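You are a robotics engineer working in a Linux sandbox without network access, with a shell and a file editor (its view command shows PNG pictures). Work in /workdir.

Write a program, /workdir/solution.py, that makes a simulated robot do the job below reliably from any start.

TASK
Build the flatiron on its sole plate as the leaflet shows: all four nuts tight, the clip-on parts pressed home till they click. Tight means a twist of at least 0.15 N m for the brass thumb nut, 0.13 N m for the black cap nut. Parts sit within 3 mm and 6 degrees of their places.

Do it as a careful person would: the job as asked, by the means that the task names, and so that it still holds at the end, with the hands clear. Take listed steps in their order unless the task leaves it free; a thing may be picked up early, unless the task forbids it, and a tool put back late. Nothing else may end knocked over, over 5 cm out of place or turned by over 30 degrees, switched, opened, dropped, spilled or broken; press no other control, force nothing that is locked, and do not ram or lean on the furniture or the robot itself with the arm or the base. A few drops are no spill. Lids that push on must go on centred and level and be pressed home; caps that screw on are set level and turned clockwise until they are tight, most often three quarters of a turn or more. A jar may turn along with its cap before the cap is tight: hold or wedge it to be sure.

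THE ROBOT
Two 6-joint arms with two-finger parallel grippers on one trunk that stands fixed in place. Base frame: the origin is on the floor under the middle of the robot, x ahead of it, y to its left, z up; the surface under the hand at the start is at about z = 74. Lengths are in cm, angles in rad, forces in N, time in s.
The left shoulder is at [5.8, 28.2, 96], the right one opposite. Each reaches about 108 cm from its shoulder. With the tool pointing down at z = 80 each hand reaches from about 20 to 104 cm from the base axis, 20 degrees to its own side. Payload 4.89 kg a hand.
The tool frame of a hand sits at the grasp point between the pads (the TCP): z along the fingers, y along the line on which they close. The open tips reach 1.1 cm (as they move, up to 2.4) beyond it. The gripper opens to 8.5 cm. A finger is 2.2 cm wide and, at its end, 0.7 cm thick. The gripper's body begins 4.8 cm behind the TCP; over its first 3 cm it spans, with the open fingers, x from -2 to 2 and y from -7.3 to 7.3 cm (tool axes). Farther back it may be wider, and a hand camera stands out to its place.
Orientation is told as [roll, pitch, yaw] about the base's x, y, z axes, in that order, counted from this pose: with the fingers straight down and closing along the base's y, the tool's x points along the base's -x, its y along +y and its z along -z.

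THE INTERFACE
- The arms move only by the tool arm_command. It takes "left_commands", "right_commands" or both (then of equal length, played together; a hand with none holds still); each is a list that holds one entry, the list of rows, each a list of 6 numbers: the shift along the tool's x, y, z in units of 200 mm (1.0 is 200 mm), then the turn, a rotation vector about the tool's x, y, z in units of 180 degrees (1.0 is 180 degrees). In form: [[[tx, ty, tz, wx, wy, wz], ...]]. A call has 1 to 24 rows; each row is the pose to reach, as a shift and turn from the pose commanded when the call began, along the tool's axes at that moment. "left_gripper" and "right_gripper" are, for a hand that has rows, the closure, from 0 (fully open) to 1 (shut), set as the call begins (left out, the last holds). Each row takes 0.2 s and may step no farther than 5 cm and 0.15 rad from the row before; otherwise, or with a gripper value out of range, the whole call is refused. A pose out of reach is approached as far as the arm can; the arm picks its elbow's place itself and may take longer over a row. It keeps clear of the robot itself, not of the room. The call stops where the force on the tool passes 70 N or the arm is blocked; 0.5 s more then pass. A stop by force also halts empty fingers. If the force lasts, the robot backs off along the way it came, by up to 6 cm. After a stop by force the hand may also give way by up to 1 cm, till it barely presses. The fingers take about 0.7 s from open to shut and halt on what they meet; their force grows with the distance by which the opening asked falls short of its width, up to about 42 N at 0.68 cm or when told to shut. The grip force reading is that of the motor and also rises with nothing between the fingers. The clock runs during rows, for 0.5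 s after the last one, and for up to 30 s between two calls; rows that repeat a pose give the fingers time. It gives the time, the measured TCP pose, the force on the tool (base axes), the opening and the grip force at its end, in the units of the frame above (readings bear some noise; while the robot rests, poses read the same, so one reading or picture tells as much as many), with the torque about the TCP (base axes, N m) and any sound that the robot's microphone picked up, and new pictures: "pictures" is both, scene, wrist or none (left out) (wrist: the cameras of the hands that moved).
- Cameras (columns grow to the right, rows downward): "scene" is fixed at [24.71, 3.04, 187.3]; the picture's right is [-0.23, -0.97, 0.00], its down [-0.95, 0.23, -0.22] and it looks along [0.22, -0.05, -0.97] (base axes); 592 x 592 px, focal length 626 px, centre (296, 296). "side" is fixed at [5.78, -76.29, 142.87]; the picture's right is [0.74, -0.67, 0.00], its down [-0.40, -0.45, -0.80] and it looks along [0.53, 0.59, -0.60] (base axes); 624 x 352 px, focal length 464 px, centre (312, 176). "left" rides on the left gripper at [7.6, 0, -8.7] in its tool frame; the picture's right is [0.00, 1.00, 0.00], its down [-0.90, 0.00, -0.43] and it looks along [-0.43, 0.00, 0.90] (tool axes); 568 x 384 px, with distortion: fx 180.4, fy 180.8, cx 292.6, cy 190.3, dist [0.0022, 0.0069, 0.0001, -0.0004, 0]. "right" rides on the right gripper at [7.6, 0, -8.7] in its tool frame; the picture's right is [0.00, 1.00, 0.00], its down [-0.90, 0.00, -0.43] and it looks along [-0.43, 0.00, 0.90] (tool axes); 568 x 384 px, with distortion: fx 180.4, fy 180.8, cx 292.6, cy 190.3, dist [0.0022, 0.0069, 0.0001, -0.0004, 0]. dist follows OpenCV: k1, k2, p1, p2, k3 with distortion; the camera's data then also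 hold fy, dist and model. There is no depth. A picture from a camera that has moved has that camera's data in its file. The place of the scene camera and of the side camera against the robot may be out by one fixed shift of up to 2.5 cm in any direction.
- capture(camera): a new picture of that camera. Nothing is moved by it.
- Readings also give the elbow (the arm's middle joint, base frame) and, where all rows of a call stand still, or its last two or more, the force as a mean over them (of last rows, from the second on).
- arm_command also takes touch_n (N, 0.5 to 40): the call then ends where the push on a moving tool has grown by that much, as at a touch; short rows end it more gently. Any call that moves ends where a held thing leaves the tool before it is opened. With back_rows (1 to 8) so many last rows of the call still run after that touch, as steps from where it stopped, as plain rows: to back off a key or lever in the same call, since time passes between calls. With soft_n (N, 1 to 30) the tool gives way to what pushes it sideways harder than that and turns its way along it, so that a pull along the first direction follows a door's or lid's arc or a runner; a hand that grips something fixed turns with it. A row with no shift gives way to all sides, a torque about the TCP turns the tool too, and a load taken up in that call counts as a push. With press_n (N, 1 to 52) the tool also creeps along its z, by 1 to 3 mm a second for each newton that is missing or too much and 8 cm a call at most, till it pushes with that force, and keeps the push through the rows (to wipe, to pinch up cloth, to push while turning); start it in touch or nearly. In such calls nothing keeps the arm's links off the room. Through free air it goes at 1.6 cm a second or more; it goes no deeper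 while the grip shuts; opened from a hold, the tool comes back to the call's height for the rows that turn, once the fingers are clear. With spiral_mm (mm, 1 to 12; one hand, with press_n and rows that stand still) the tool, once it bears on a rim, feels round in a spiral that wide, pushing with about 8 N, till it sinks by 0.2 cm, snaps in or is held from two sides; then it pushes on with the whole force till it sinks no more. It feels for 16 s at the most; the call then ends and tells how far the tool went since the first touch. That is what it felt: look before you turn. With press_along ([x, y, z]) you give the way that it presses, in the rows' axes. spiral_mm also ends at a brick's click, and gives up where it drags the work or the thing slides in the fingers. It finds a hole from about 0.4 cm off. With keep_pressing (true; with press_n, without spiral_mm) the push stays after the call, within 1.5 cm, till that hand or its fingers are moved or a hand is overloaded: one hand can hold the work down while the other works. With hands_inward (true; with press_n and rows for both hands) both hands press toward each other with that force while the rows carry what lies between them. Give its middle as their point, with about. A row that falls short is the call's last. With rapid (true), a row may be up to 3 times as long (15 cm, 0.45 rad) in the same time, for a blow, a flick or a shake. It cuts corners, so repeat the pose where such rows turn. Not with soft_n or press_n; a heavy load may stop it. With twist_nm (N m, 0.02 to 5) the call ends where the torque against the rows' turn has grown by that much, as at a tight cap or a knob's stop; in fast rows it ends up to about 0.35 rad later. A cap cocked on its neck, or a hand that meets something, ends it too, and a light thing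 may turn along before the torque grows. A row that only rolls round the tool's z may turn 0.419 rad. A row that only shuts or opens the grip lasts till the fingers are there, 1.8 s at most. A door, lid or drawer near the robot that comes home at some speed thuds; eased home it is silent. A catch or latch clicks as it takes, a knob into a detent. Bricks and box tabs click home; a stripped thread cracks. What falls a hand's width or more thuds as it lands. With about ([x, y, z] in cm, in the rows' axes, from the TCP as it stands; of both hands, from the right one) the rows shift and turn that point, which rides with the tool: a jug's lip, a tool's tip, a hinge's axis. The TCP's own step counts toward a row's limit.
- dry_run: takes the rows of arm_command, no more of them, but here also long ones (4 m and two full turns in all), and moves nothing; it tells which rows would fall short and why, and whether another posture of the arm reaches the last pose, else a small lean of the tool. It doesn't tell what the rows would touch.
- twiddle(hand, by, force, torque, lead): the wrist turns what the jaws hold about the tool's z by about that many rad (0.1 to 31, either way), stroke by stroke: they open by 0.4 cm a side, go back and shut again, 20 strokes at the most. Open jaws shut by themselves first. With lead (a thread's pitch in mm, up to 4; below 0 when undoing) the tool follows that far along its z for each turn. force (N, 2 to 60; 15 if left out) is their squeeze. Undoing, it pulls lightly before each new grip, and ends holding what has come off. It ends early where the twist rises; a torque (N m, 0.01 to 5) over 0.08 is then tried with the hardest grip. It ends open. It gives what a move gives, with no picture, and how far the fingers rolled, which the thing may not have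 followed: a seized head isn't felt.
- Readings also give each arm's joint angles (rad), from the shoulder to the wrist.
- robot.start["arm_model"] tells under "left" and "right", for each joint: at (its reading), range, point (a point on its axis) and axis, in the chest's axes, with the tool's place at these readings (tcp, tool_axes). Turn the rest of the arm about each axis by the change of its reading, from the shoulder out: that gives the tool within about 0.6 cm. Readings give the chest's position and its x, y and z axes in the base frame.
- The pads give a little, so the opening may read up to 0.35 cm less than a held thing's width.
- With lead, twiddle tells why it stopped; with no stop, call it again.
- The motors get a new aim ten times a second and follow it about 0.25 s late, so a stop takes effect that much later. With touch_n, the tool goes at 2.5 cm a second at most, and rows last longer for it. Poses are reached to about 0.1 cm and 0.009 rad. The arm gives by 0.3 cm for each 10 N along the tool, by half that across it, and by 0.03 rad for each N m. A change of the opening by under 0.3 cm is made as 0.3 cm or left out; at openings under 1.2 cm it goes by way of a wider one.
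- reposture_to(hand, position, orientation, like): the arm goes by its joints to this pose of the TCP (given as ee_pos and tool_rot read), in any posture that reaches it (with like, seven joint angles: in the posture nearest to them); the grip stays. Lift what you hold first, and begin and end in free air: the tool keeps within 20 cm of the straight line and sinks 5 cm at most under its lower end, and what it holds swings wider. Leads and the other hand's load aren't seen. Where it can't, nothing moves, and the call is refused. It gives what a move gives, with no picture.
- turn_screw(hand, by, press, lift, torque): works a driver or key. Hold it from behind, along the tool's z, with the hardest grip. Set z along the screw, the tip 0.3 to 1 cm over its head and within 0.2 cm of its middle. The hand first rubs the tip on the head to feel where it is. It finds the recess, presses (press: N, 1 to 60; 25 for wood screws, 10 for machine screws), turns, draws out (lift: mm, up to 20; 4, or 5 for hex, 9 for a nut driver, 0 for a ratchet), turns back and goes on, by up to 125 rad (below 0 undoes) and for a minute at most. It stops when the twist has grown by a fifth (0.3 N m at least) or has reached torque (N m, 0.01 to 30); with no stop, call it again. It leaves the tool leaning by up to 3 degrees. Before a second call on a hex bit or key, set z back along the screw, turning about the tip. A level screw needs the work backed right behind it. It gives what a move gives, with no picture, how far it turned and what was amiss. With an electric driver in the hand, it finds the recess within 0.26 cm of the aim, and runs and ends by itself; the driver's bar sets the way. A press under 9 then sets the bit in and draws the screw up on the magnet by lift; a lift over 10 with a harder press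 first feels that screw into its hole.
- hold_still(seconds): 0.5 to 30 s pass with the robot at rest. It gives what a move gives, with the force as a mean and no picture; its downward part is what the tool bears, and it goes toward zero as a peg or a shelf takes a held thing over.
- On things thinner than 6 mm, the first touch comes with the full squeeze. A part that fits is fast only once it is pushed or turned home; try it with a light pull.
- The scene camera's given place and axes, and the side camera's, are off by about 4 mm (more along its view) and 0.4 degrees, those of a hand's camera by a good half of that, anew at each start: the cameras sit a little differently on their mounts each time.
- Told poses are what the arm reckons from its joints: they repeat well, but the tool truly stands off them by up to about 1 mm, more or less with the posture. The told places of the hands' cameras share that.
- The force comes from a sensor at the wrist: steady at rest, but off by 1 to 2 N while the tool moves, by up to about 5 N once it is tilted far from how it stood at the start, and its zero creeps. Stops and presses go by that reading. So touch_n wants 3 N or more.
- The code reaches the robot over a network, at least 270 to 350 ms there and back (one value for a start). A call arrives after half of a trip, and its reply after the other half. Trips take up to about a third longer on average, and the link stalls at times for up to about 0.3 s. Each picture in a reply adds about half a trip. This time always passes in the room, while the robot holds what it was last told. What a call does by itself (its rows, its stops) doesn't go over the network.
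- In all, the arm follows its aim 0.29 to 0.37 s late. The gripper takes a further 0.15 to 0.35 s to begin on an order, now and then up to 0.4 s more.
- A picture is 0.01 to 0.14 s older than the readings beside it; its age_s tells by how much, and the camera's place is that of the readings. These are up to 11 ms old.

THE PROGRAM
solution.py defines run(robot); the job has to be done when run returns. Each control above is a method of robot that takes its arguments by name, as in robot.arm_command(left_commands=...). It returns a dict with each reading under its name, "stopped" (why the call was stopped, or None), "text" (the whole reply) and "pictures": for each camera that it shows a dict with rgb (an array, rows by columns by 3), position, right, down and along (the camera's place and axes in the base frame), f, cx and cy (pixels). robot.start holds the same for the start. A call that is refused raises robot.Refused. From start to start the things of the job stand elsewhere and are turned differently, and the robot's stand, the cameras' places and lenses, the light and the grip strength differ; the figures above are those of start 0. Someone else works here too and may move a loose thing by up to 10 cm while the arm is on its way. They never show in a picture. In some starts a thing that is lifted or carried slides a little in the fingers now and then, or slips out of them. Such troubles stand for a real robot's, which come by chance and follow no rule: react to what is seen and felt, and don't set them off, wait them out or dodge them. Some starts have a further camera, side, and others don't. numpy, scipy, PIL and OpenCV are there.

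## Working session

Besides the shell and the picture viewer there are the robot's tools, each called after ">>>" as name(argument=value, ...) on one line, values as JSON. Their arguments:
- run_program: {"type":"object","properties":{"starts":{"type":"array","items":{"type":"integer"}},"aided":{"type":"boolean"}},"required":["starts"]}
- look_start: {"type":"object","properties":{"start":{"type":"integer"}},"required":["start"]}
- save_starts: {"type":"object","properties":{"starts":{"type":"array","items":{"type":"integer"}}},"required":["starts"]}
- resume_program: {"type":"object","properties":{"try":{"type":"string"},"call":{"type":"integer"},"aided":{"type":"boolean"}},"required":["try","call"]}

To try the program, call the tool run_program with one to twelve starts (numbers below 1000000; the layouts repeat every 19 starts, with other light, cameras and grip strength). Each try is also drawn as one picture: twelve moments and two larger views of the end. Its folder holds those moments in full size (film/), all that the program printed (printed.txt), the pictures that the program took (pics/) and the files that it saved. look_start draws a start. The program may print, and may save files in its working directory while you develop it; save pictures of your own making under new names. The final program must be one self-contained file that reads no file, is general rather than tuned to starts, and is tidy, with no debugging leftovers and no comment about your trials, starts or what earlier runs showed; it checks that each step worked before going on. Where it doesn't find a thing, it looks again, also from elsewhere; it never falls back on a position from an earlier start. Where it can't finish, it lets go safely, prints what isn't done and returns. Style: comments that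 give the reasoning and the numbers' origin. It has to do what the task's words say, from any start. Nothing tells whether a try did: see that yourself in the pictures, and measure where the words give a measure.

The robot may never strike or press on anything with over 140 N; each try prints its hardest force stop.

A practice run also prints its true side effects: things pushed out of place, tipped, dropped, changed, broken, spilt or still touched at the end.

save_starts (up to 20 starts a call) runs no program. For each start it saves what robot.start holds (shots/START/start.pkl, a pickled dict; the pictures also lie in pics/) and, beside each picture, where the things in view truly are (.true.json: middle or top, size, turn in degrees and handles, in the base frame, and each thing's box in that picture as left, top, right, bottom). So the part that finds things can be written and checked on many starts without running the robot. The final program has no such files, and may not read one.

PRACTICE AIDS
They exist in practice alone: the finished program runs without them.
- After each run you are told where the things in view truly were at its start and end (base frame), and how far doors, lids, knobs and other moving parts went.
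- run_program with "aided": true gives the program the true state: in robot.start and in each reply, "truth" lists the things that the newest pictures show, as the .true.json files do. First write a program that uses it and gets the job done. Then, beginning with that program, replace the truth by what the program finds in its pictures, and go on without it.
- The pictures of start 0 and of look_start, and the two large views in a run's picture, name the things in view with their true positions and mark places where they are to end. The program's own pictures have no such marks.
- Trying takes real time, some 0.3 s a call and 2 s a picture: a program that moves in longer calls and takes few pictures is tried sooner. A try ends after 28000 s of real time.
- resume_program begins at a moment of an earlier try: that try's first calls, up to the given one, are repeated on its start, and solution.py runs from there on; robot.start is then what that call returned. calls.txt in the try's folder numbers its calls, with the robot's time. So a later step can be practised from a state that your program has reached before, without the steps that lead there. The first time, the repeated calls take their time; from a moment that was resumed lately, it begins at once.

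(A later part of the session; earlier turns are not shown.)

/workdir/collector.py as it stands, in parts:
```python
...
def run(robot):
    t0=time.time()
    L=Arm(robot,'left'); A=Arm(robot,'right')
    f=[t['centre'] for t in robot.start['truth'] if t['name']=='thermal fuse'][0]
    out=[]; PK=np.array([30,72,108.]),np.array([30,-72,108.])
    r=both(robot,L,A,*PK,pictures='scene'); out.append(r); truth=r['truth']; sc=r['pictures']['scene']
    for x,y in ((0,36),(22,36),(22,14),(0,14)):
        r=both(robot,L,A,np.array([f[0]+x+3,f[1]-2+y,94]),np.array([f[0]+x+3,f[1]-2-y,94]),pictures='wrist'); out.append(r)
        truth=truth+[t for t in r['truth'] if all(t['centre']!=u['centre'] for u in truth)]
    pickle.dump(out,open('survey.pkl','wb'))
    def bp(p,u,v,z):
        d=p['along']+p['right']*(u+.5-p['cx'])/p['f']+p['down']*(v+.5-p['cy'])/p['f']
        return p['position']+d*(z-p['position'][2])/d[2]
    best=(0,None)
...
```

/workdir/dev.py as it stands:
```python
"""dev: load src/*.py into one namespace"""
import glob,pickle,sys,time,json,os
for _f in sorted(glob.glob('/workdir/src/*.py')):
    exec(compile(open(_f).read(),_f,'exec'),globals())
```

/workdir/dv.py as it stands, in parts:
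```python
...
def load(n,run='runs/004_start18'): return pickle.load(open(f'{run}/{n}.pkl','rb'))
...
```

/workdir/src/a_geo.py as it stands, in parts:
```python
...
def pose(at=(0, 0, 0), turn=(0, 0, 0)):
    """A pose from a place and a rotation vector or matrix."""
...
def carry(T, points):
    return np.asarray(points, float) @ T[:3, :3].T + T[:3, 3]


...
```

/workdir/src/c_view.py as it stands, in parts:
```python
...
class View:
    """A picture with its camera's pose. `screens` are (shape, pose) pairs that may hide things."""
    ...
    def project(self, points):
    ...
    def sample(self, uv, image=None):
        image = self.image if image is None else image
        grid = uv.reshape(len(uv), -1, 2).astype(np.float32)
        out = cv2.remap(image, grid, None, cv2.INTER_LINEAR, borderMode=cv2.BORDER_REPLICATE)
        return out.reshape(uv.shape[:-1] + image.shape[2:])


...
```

View /workdir/v/a.png

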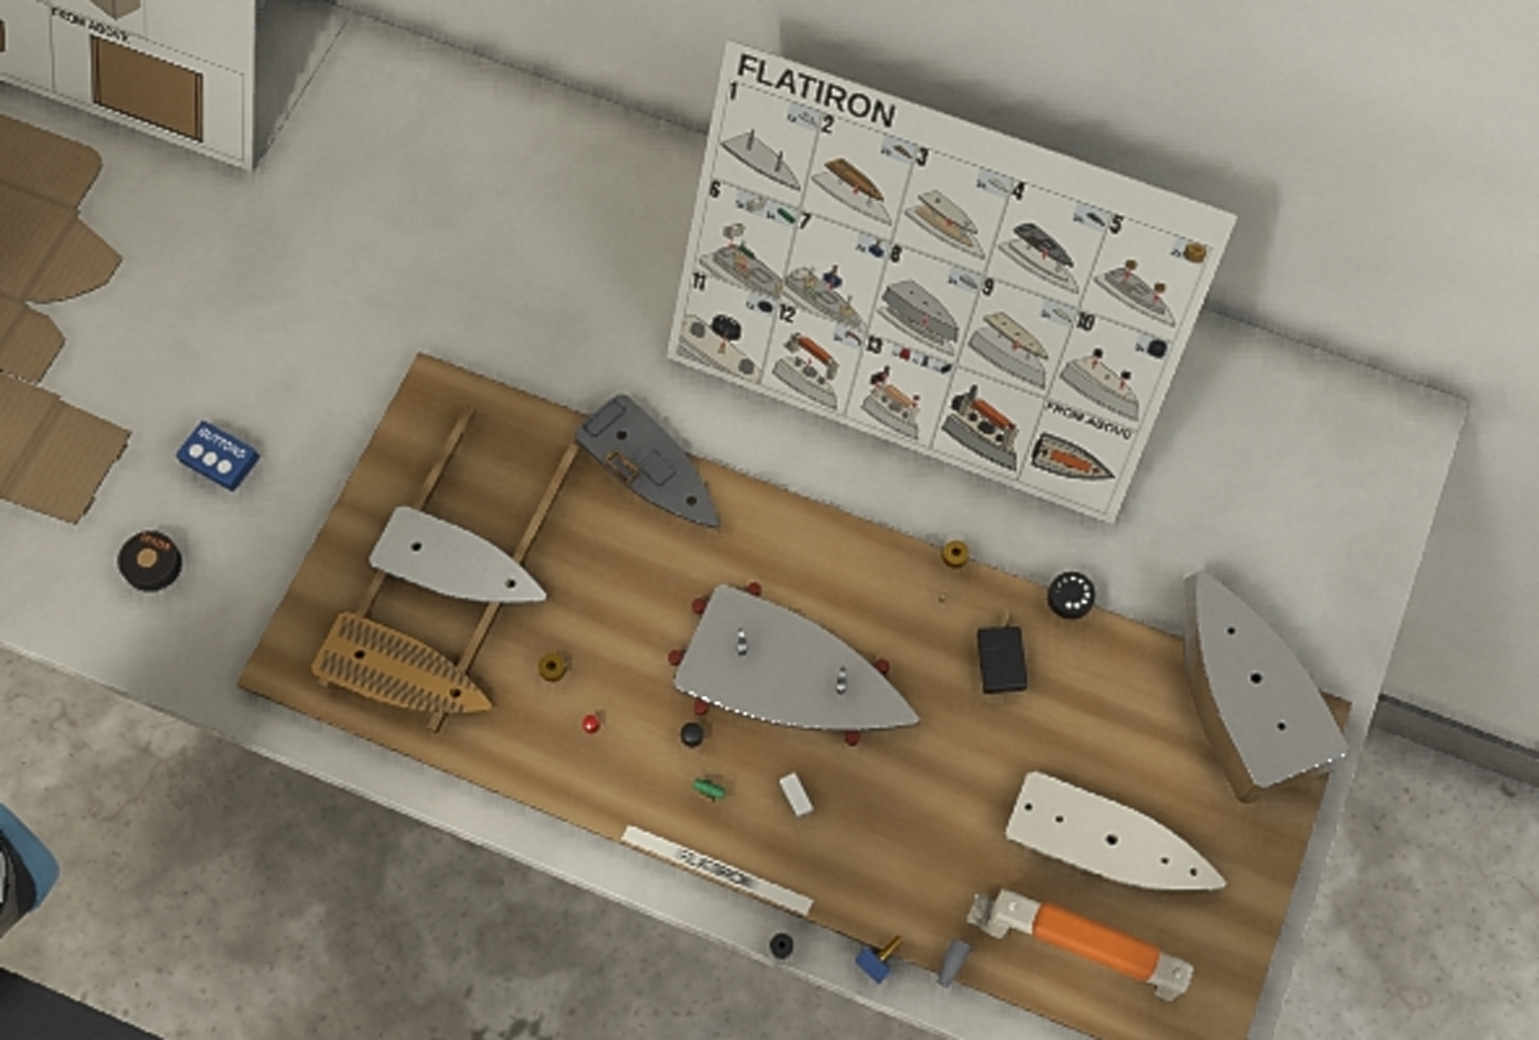

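View /workdir/v/b.png

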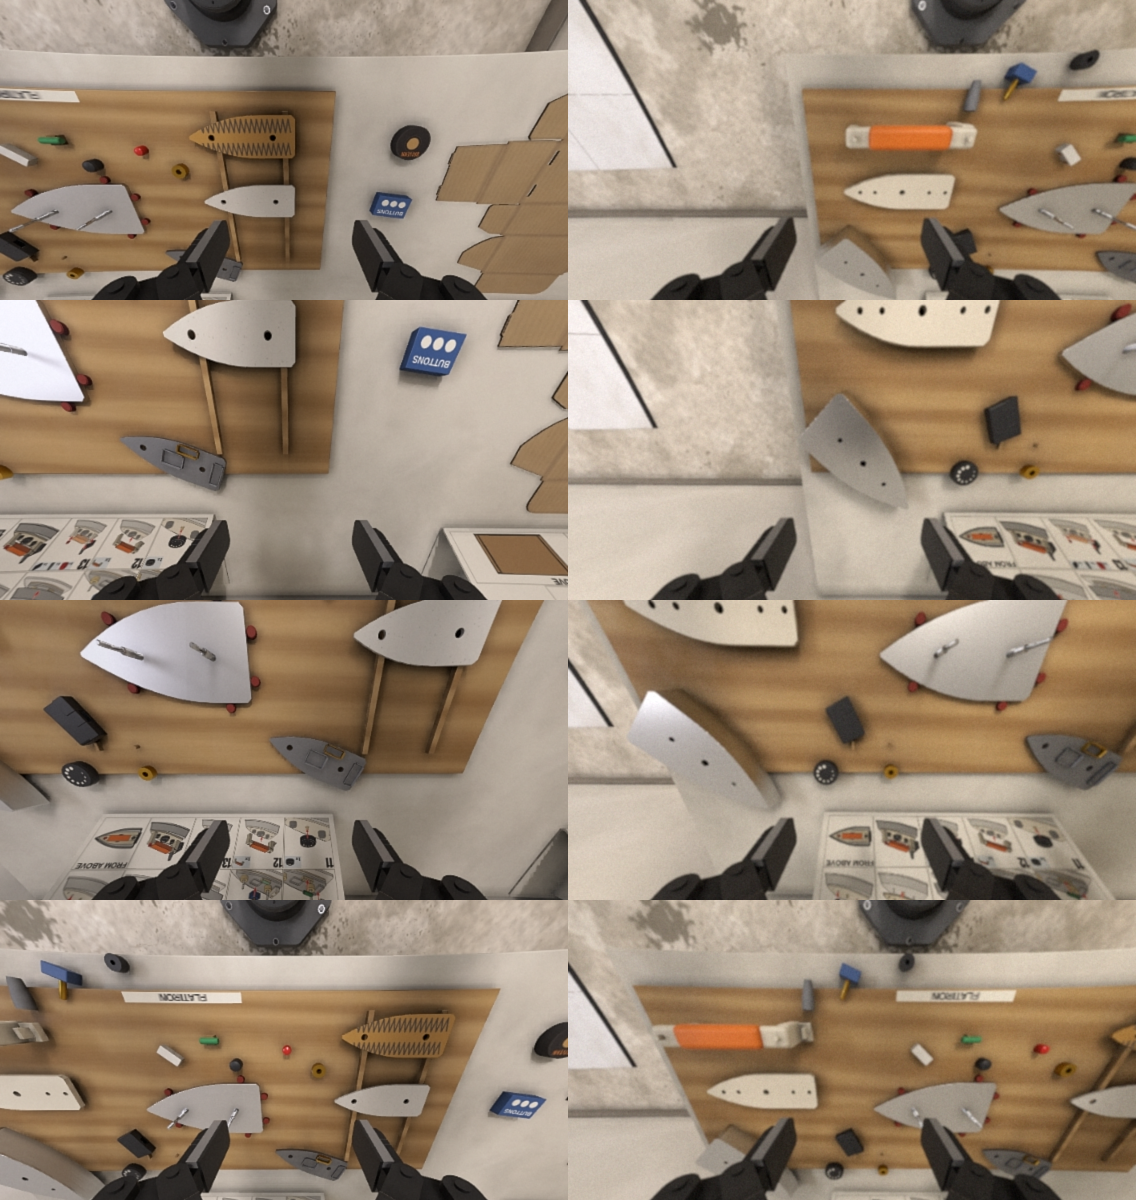

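```bash
cd /workdir; cat > t1.py <<'E'
import pickle,cv2,numpy as np
def R(k): return f'runs/007_start{k}' if k<12 else f'runs/008_start{k}'
s=pickle.load(open(R(14)+'/survey.pkl','rb'))
for t in s[0]['truth']:
    if t['name'] in('steel cover','brass thumb nut','iron handle','terminal block'): print(t)
print(s[0]['text'][:1500])
for k in range(19):
    s=pickle.load(open(R(k)+'/survey.pkl','rb')); tr,cl=pickle.load(open(R(k)+'/close.pkl','rb'))
    reps=[('sv',r) for r in s]+[(t['name'],r) for t,h,vs in cl for r in vs]
    T0=s[0]['truth']; seen=set()
    for n,r in reps:
        for t in r['truth']:
            d=min([np.linalg.norm(np.subtract(t['centre'],u['centre'])) for u in T0 if u['name']==t['name']] or [0])
            if d>1 and not seen:
                seen.add(t['name']); print(k,t['name'],'moved',round(d,1),'first seen at t',r['t'],'looking at',n,t['centre'],r['left_ee_pos'],r['right_ee_pos'])
st=pickle.load(open('shots/0/start.pkl','rb')); print(st['arm_model']['right'])
E
python t1.py
```

```text
{'name': 'steel cover', 'centre': [77.4, -39.7, 76.6], 'size': [19.6, 9.7, 3.5], 'yaw': 82.0, 'tilt': 0, 'foot_top_z': [74.9, 78.4]}
{'name': 'brass thumb nut', 'centre': [47.9, 19.9, 75.0], 'size': [2.2, 2.2, 1.1], 'yaw': -160.0, 'tilt': 28, 'foot_top_z': [73.8, 76.1]}
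{'name': 'brass thumb nut', 'centre': [76.4, -9.8, 75.4], 'size': [2.2, 2.2, 1.1], 'yaw': 121.0, 'tilt': 0, 'foot_top_z': [74.9, 76.0]}
{'name': 'terminal block', 'centre': [50.1, -9.4, 75.4], 'size': [1.1, 3.4, 1.4], 'yaw': -180.0, 'tilt': 90, 'foot_top_z': [74.9, 76.0]}
{'name': 'iron handle', 'centre': [50.8, -37.2, 76.5], 'size': [16.9, 2.8, 6.8], 'yaw': -62.0, 'tilt': 94, 'foot_top_z': [74.5, 78.5]}
t: 2.5
left_ee_pos: [29.98, 72.0, 107.96]
left_tool_rot: [-0.002, -0.002, 0.0]
left_wrist_force: [0.0, -0.4, -0.6]
left_torque: [0.06, -0.01, 0.0]
left_gripper_width: 8.52
left_grip_force: 0.1
left_joint angles: [-1.253, -0.311, 0.0, 1.991, 1.679, 1.569, -1.253]
left_elbow: [2.61, 29.51, 136.51]
right_ee_pos: [29.96, -71.97, 107.99]
right_tool_rot: [0.0, -0.002, 0.0]
right_wrist_force: [0.3, 0.5, 0.1]
right_torque: [-0.07, 0.05, -0.01]
right_gripper_width: 8.52
right_grip_force: 0.1
right_joint angles: [-1.255, -0.311, 0.0, 1.991, 1.679, 1.569, -1.253]
right_elbow: [2.6, -29.39, 136.49]
left joints allow a turn about the tool's z of: [1.745, -4.189]
right joints allow a turn about the tool's z of: [4.189, -1.745]
chest position: [0.01, -0.0, 95.99]
chest axes: [[1.0, 0.0, 0.0], [0.0, 1.0, 0.0], [0.0, 0.0, 1.0]]
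0 black cap nut moved 7.6 first seen at t 96.1 looking at black cap nut [70.7, 8.0, 75.7] [63.7, 8.45, 79.5] [29.96, -71.98, 107.97]
3 pressure plate moved 4.1 first seen at t 75.2 looking at black cap nut [83.7, 17.5, 75.5] [83.13, 7.69, 77.49] [29.96, -71.99, 108.04]
9 thermostat moved 6.8 first seen at t 59.0 looking at thermostat [68.8, 20.0, 75.8] [62.81, 21.51, 83.02] [29.97, -71.99, 107.98]
10 heating element moved 5.9 first seen at t 93.9 looking at brass thumb nut [55.0, 15.4, 76.0] [67.13, -13.41, 80.4] [29.97, -71.97, 108.0]
11 black cap nut moved 5.2 first seen at t 54.6 looking at black cap nut [55.1, 19.9, 75.7] [52.97, 15.39, 83.02] [30.0, -72.01, 107.94]
12 heat dial moved 8.1 first seen at t 54.8 looking at heat dial [72.2, 32.1, 74.6] [69.48, 24.71, 79.78] [30.03, -72.01, 107.93]
17 black cap nut moved 8.5 first seen at t 79.9 looking at black cap nut [69.2, 9.6, 75.7] [78.2, 8.39, 79.5] [29.94, -71.99, 108.06]
18 brass thumb nut moved 8.6 first seen at t 30.5 looking at brass thumb nut [59.5, 3.3, 75.4] [55.79, 10.66, 82.99] [30.0, -72.04, 107.96]
{'at': [0.03491, 0.36163, 0.0, 1.46695, 1.82841, 1.5708, 0.03508], 'range': [[-2.96706, 2.96706], [-1.65806, 1.95477], [0.0, 0.0], [0.03491, 2.86234], [-1.15192, 4.76475], [-2.96706, 2.96706], [-3.05433, 3.05433]], 'point': [[6.0, -42.0, 0.0], [5.52, -28.21, 0.0], [5.52, -28.21, 0.0], [21.0, -40.78, 39.75], [58.88, -39.45, 29.76], [58.44, -26.76, 29.76], [68.43, -26.41, 19.76]], 'axis': [[0.0, 0.0, 1.0], [-0.0349, 0.9994, 0.0], [0.0, 0.0, 0.0], [-0.0349, 0.9994, 0.0], [0.0349, -0.9994, 0.0], [-0.9994, -0.0349, 0.0001], [-0.0001, -0.0001, -1.0]], 'slides': [False, False, False, False, False, False, False], 'tcp': [68.43, -26.42, 5.55], 'tool_axes': [[-1.0, 0.0001, 0.0001], [0.0001, 1.0, -0.0001], [-0.0001, -0.0001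, -1.0]]}
```

```bash
cd /workdir; cat > data.py <<'E'
from dev import *
np.set_printoptions(precision=3,suppress=True,linewidth=170)
def RUN(k): return f'/workdir/runs/007_start{k}' if k<12 else f'/workdir/runs/008_start{k}'
def survey_data(k): return pickle.load(open(RUN(k)+'/survey.pkl','rb'))
def close_data(k): return pickle.load(open(RUN(k)+'/close.pkl','rb'))
def told(p): return pose(p['position'],Rotation.from_matrix(np.c_[p['right'],p['down'],p['along']]).as_matrix())
def fuse_of(truth): return np.array([t['centre'] for t in truth if t['name']=='thermal fuse'][0])
E
cat > t1.py <<'E'
from data import *
ims=[]
for k in range(19):
    s=survey_data(k); p=s[0]['pictures']['scene']; v=View(p,told(p)); f=fuse_of(s[0]['truth'])
    X,Y=np.meshgrid(f[0]+np.arange(40,-18,-.2),f[1]+np.arange(52,-56,-.2),indexing='ij')
    im=v.sample(v.project(np.stack([X,Y,X*0+75.5],-1)),v.rgb); cv2.putText(im,str(k),(5,20),0,.7,(255,0,0),2); ims.append(im[...,::-1])
cv2.imwrite('v/a.png',np.vstack([np.hstack(ims[i:i+3]) for i in range(0,12,3)]))
ims+=[ims[0]*0]*2
cv2.imwrite('v/b.png',np.vstack([np.hstack(ims[i:i+3]) for i in range(12,21,3)]))
E
python t1.py
```

```text
(no output)
```

View /workdir/v/a.png

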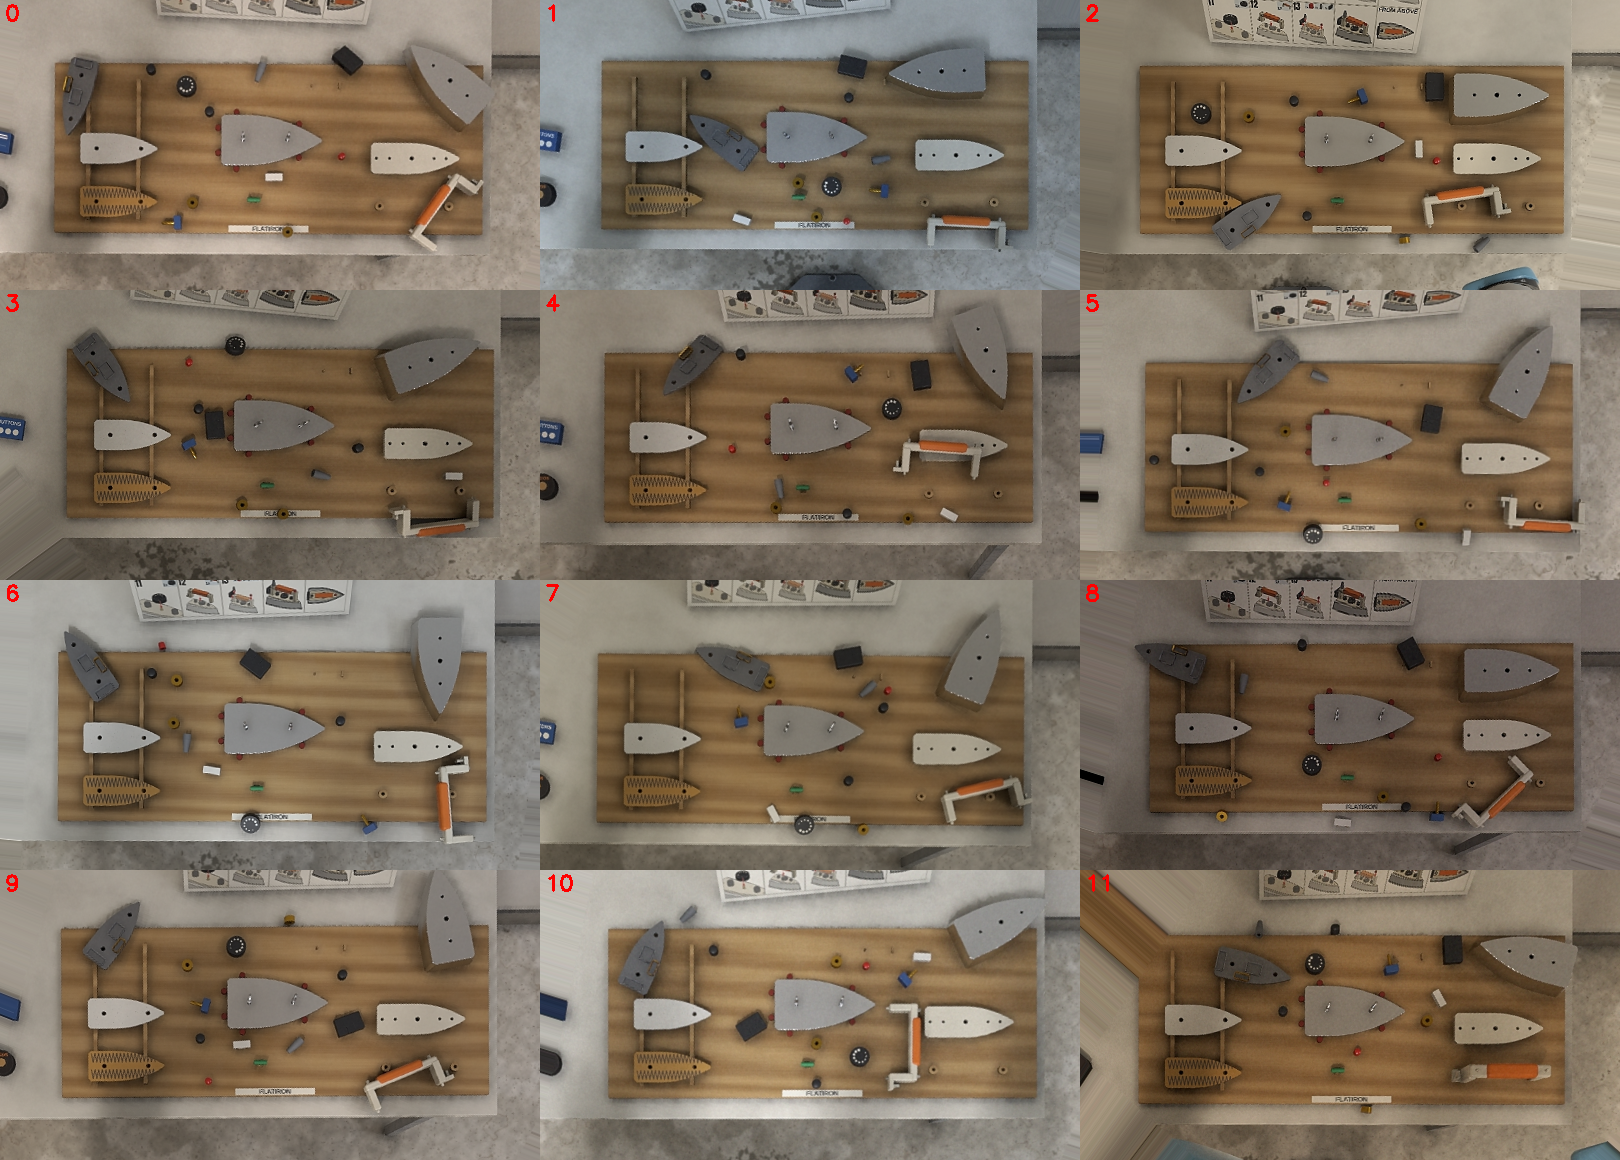

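View /workdir/v/b.png

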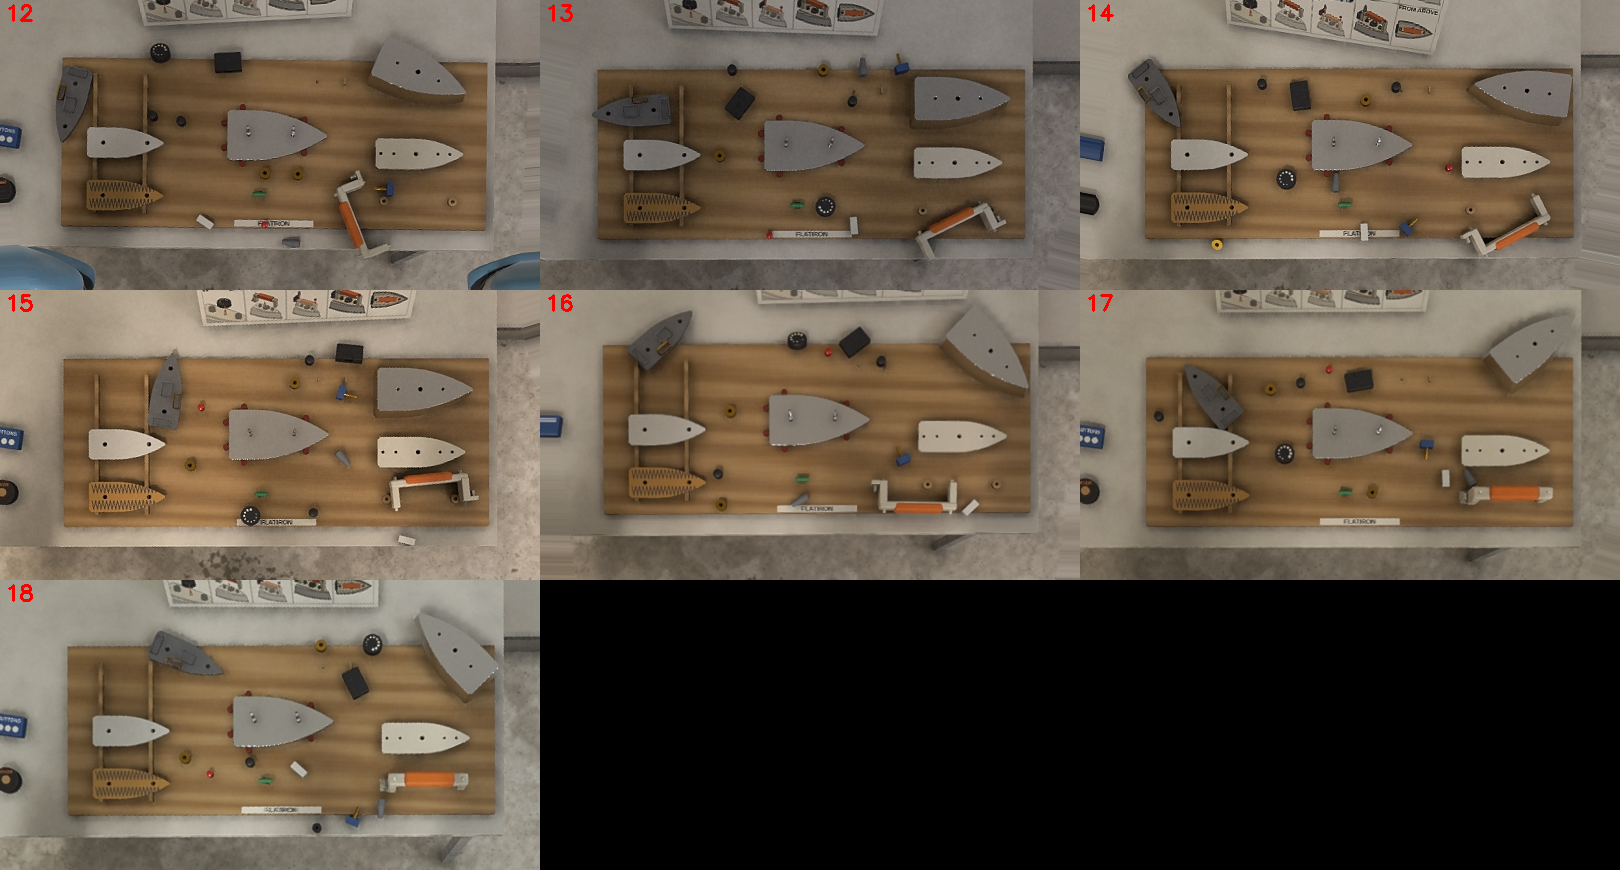

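```bash
cd /workdir
cat > t1.py <<'E'
from data import *
ims=[]
for k in range(0,10):
    tr,cl=close_data(k)
    for t,h,vs in cl:
        if t['name']=='heat dial' and t['tilt']<3:
            r=vs[0]; p=r['pictures'][h]; v=View(p,told(p))
            T=pose([*t['centre'][:2],t['foot_top_z'][1]],(0,0,np.radians(t['yaw'])))
            X,Y=np.meshgrid(np.arange(-2.5,2.5,.02),np.arange(2.5,-2.5,-.02))
            im=v.sample(v.project(carry(T,np.stack([X,Y,X*0],-1))),v.rgb); ims.append(im[...,::-1])
cv2.imwrite('v/a.png',np.hstack(ims[:6]))
E
python t1.py; ls runs/002_start0 runs/003_start0 runs/003_start0/pics | head -60
```

```text
runs/002_start0:
a0.pkl
calls.txt
film
film.png
pics
printed.txt
solution.py

runs/003_start0:
calls.txt
film
film.png
l0.pkl
l1.pkl
l2.pkl
l3.pkl
l4.pkl
l5.pkl
l6.pkl
l7.pkl
l8.pkl
l9.pkl
pics
printed.txt
solution.py

runs/003_start0/pics:
000_left.json
000_left.png
000_right.json
000_right.png
000_scene.json
000_scene.png
000_side.json
000_side.png
006_right.json
006_right.png
008_right.json
008_right.png
011_right.json
011_right.png
013_right.json
013_right.png
015_right.json
015_right.png
018_right.json
018_right.png
020_right.json
020_right.png
022_right.json
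022_right.png
025_right.json
025_right.png
027_right.json
027_right.png
```

View /workdir/v/a.png

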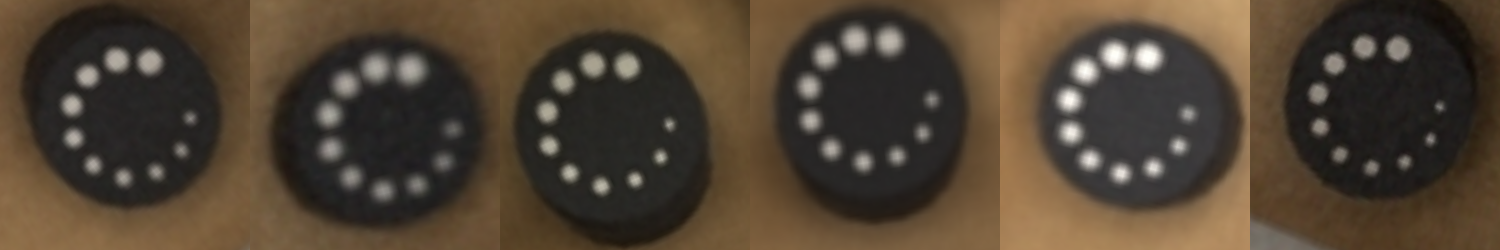

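```bash
cd /workdir; cat > t1.py <<'E'
from data import *
ims=[pickle.load(open(f'runs/003_start0/l{k}.pkl','rb'))['rgb'][...,::-1] for k in range(10)]
cv2.imwrite('v/a.png',np.vstack([np.hstack([cv2.resize(i,None,fx=.5,fy=.5,interpolation=cv2.INTER_AREA) for i in ims[k:k+5]]) for k in(0,5)]))
E
python t1.py
```

```text
(no output)
```

View /workdir/v/a.png

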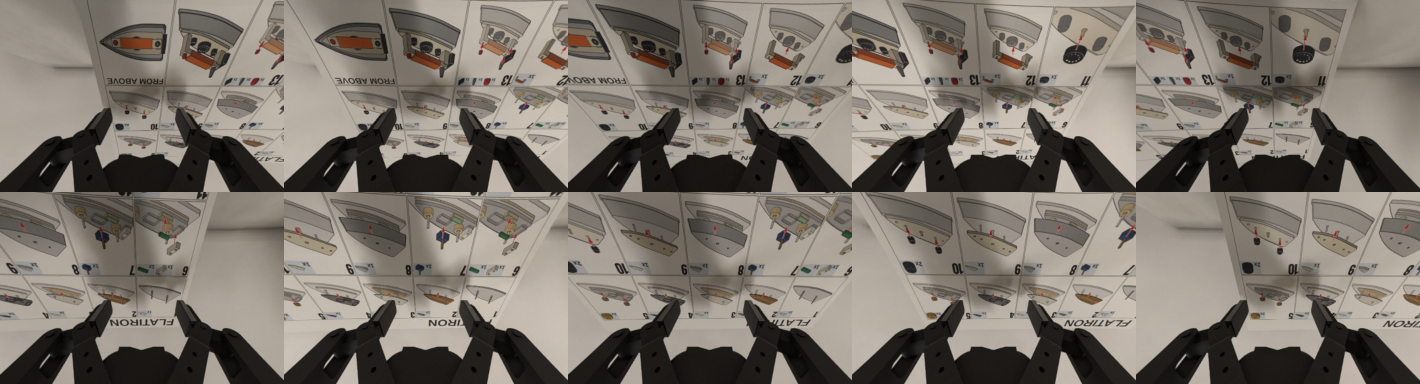

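```bash
cd /workdir; cat > t1.py <<'E'
from data import *
L=lambda k: pickle.load(open(f'runs/003_start0/l{k}.pkl','rb'))['rgb'][...,::-1]
def crop(k,x0,y0,x1,y1,s=4): 
    a=cv2.resize(L(k)[y0:y1,x0:x1][::-1,::-1],None,fx=s,fy=s,interpolation=cv2.INTER_CUBIC); return (255*(a/255.)**.7).astype(np.uint8)
cv2.imwrite('v/a.png',np.hstack([crop(4,250,10,430,180),crop(1,200,10,390,180)]))
E
python t1.py
```

```text
(no output)
```

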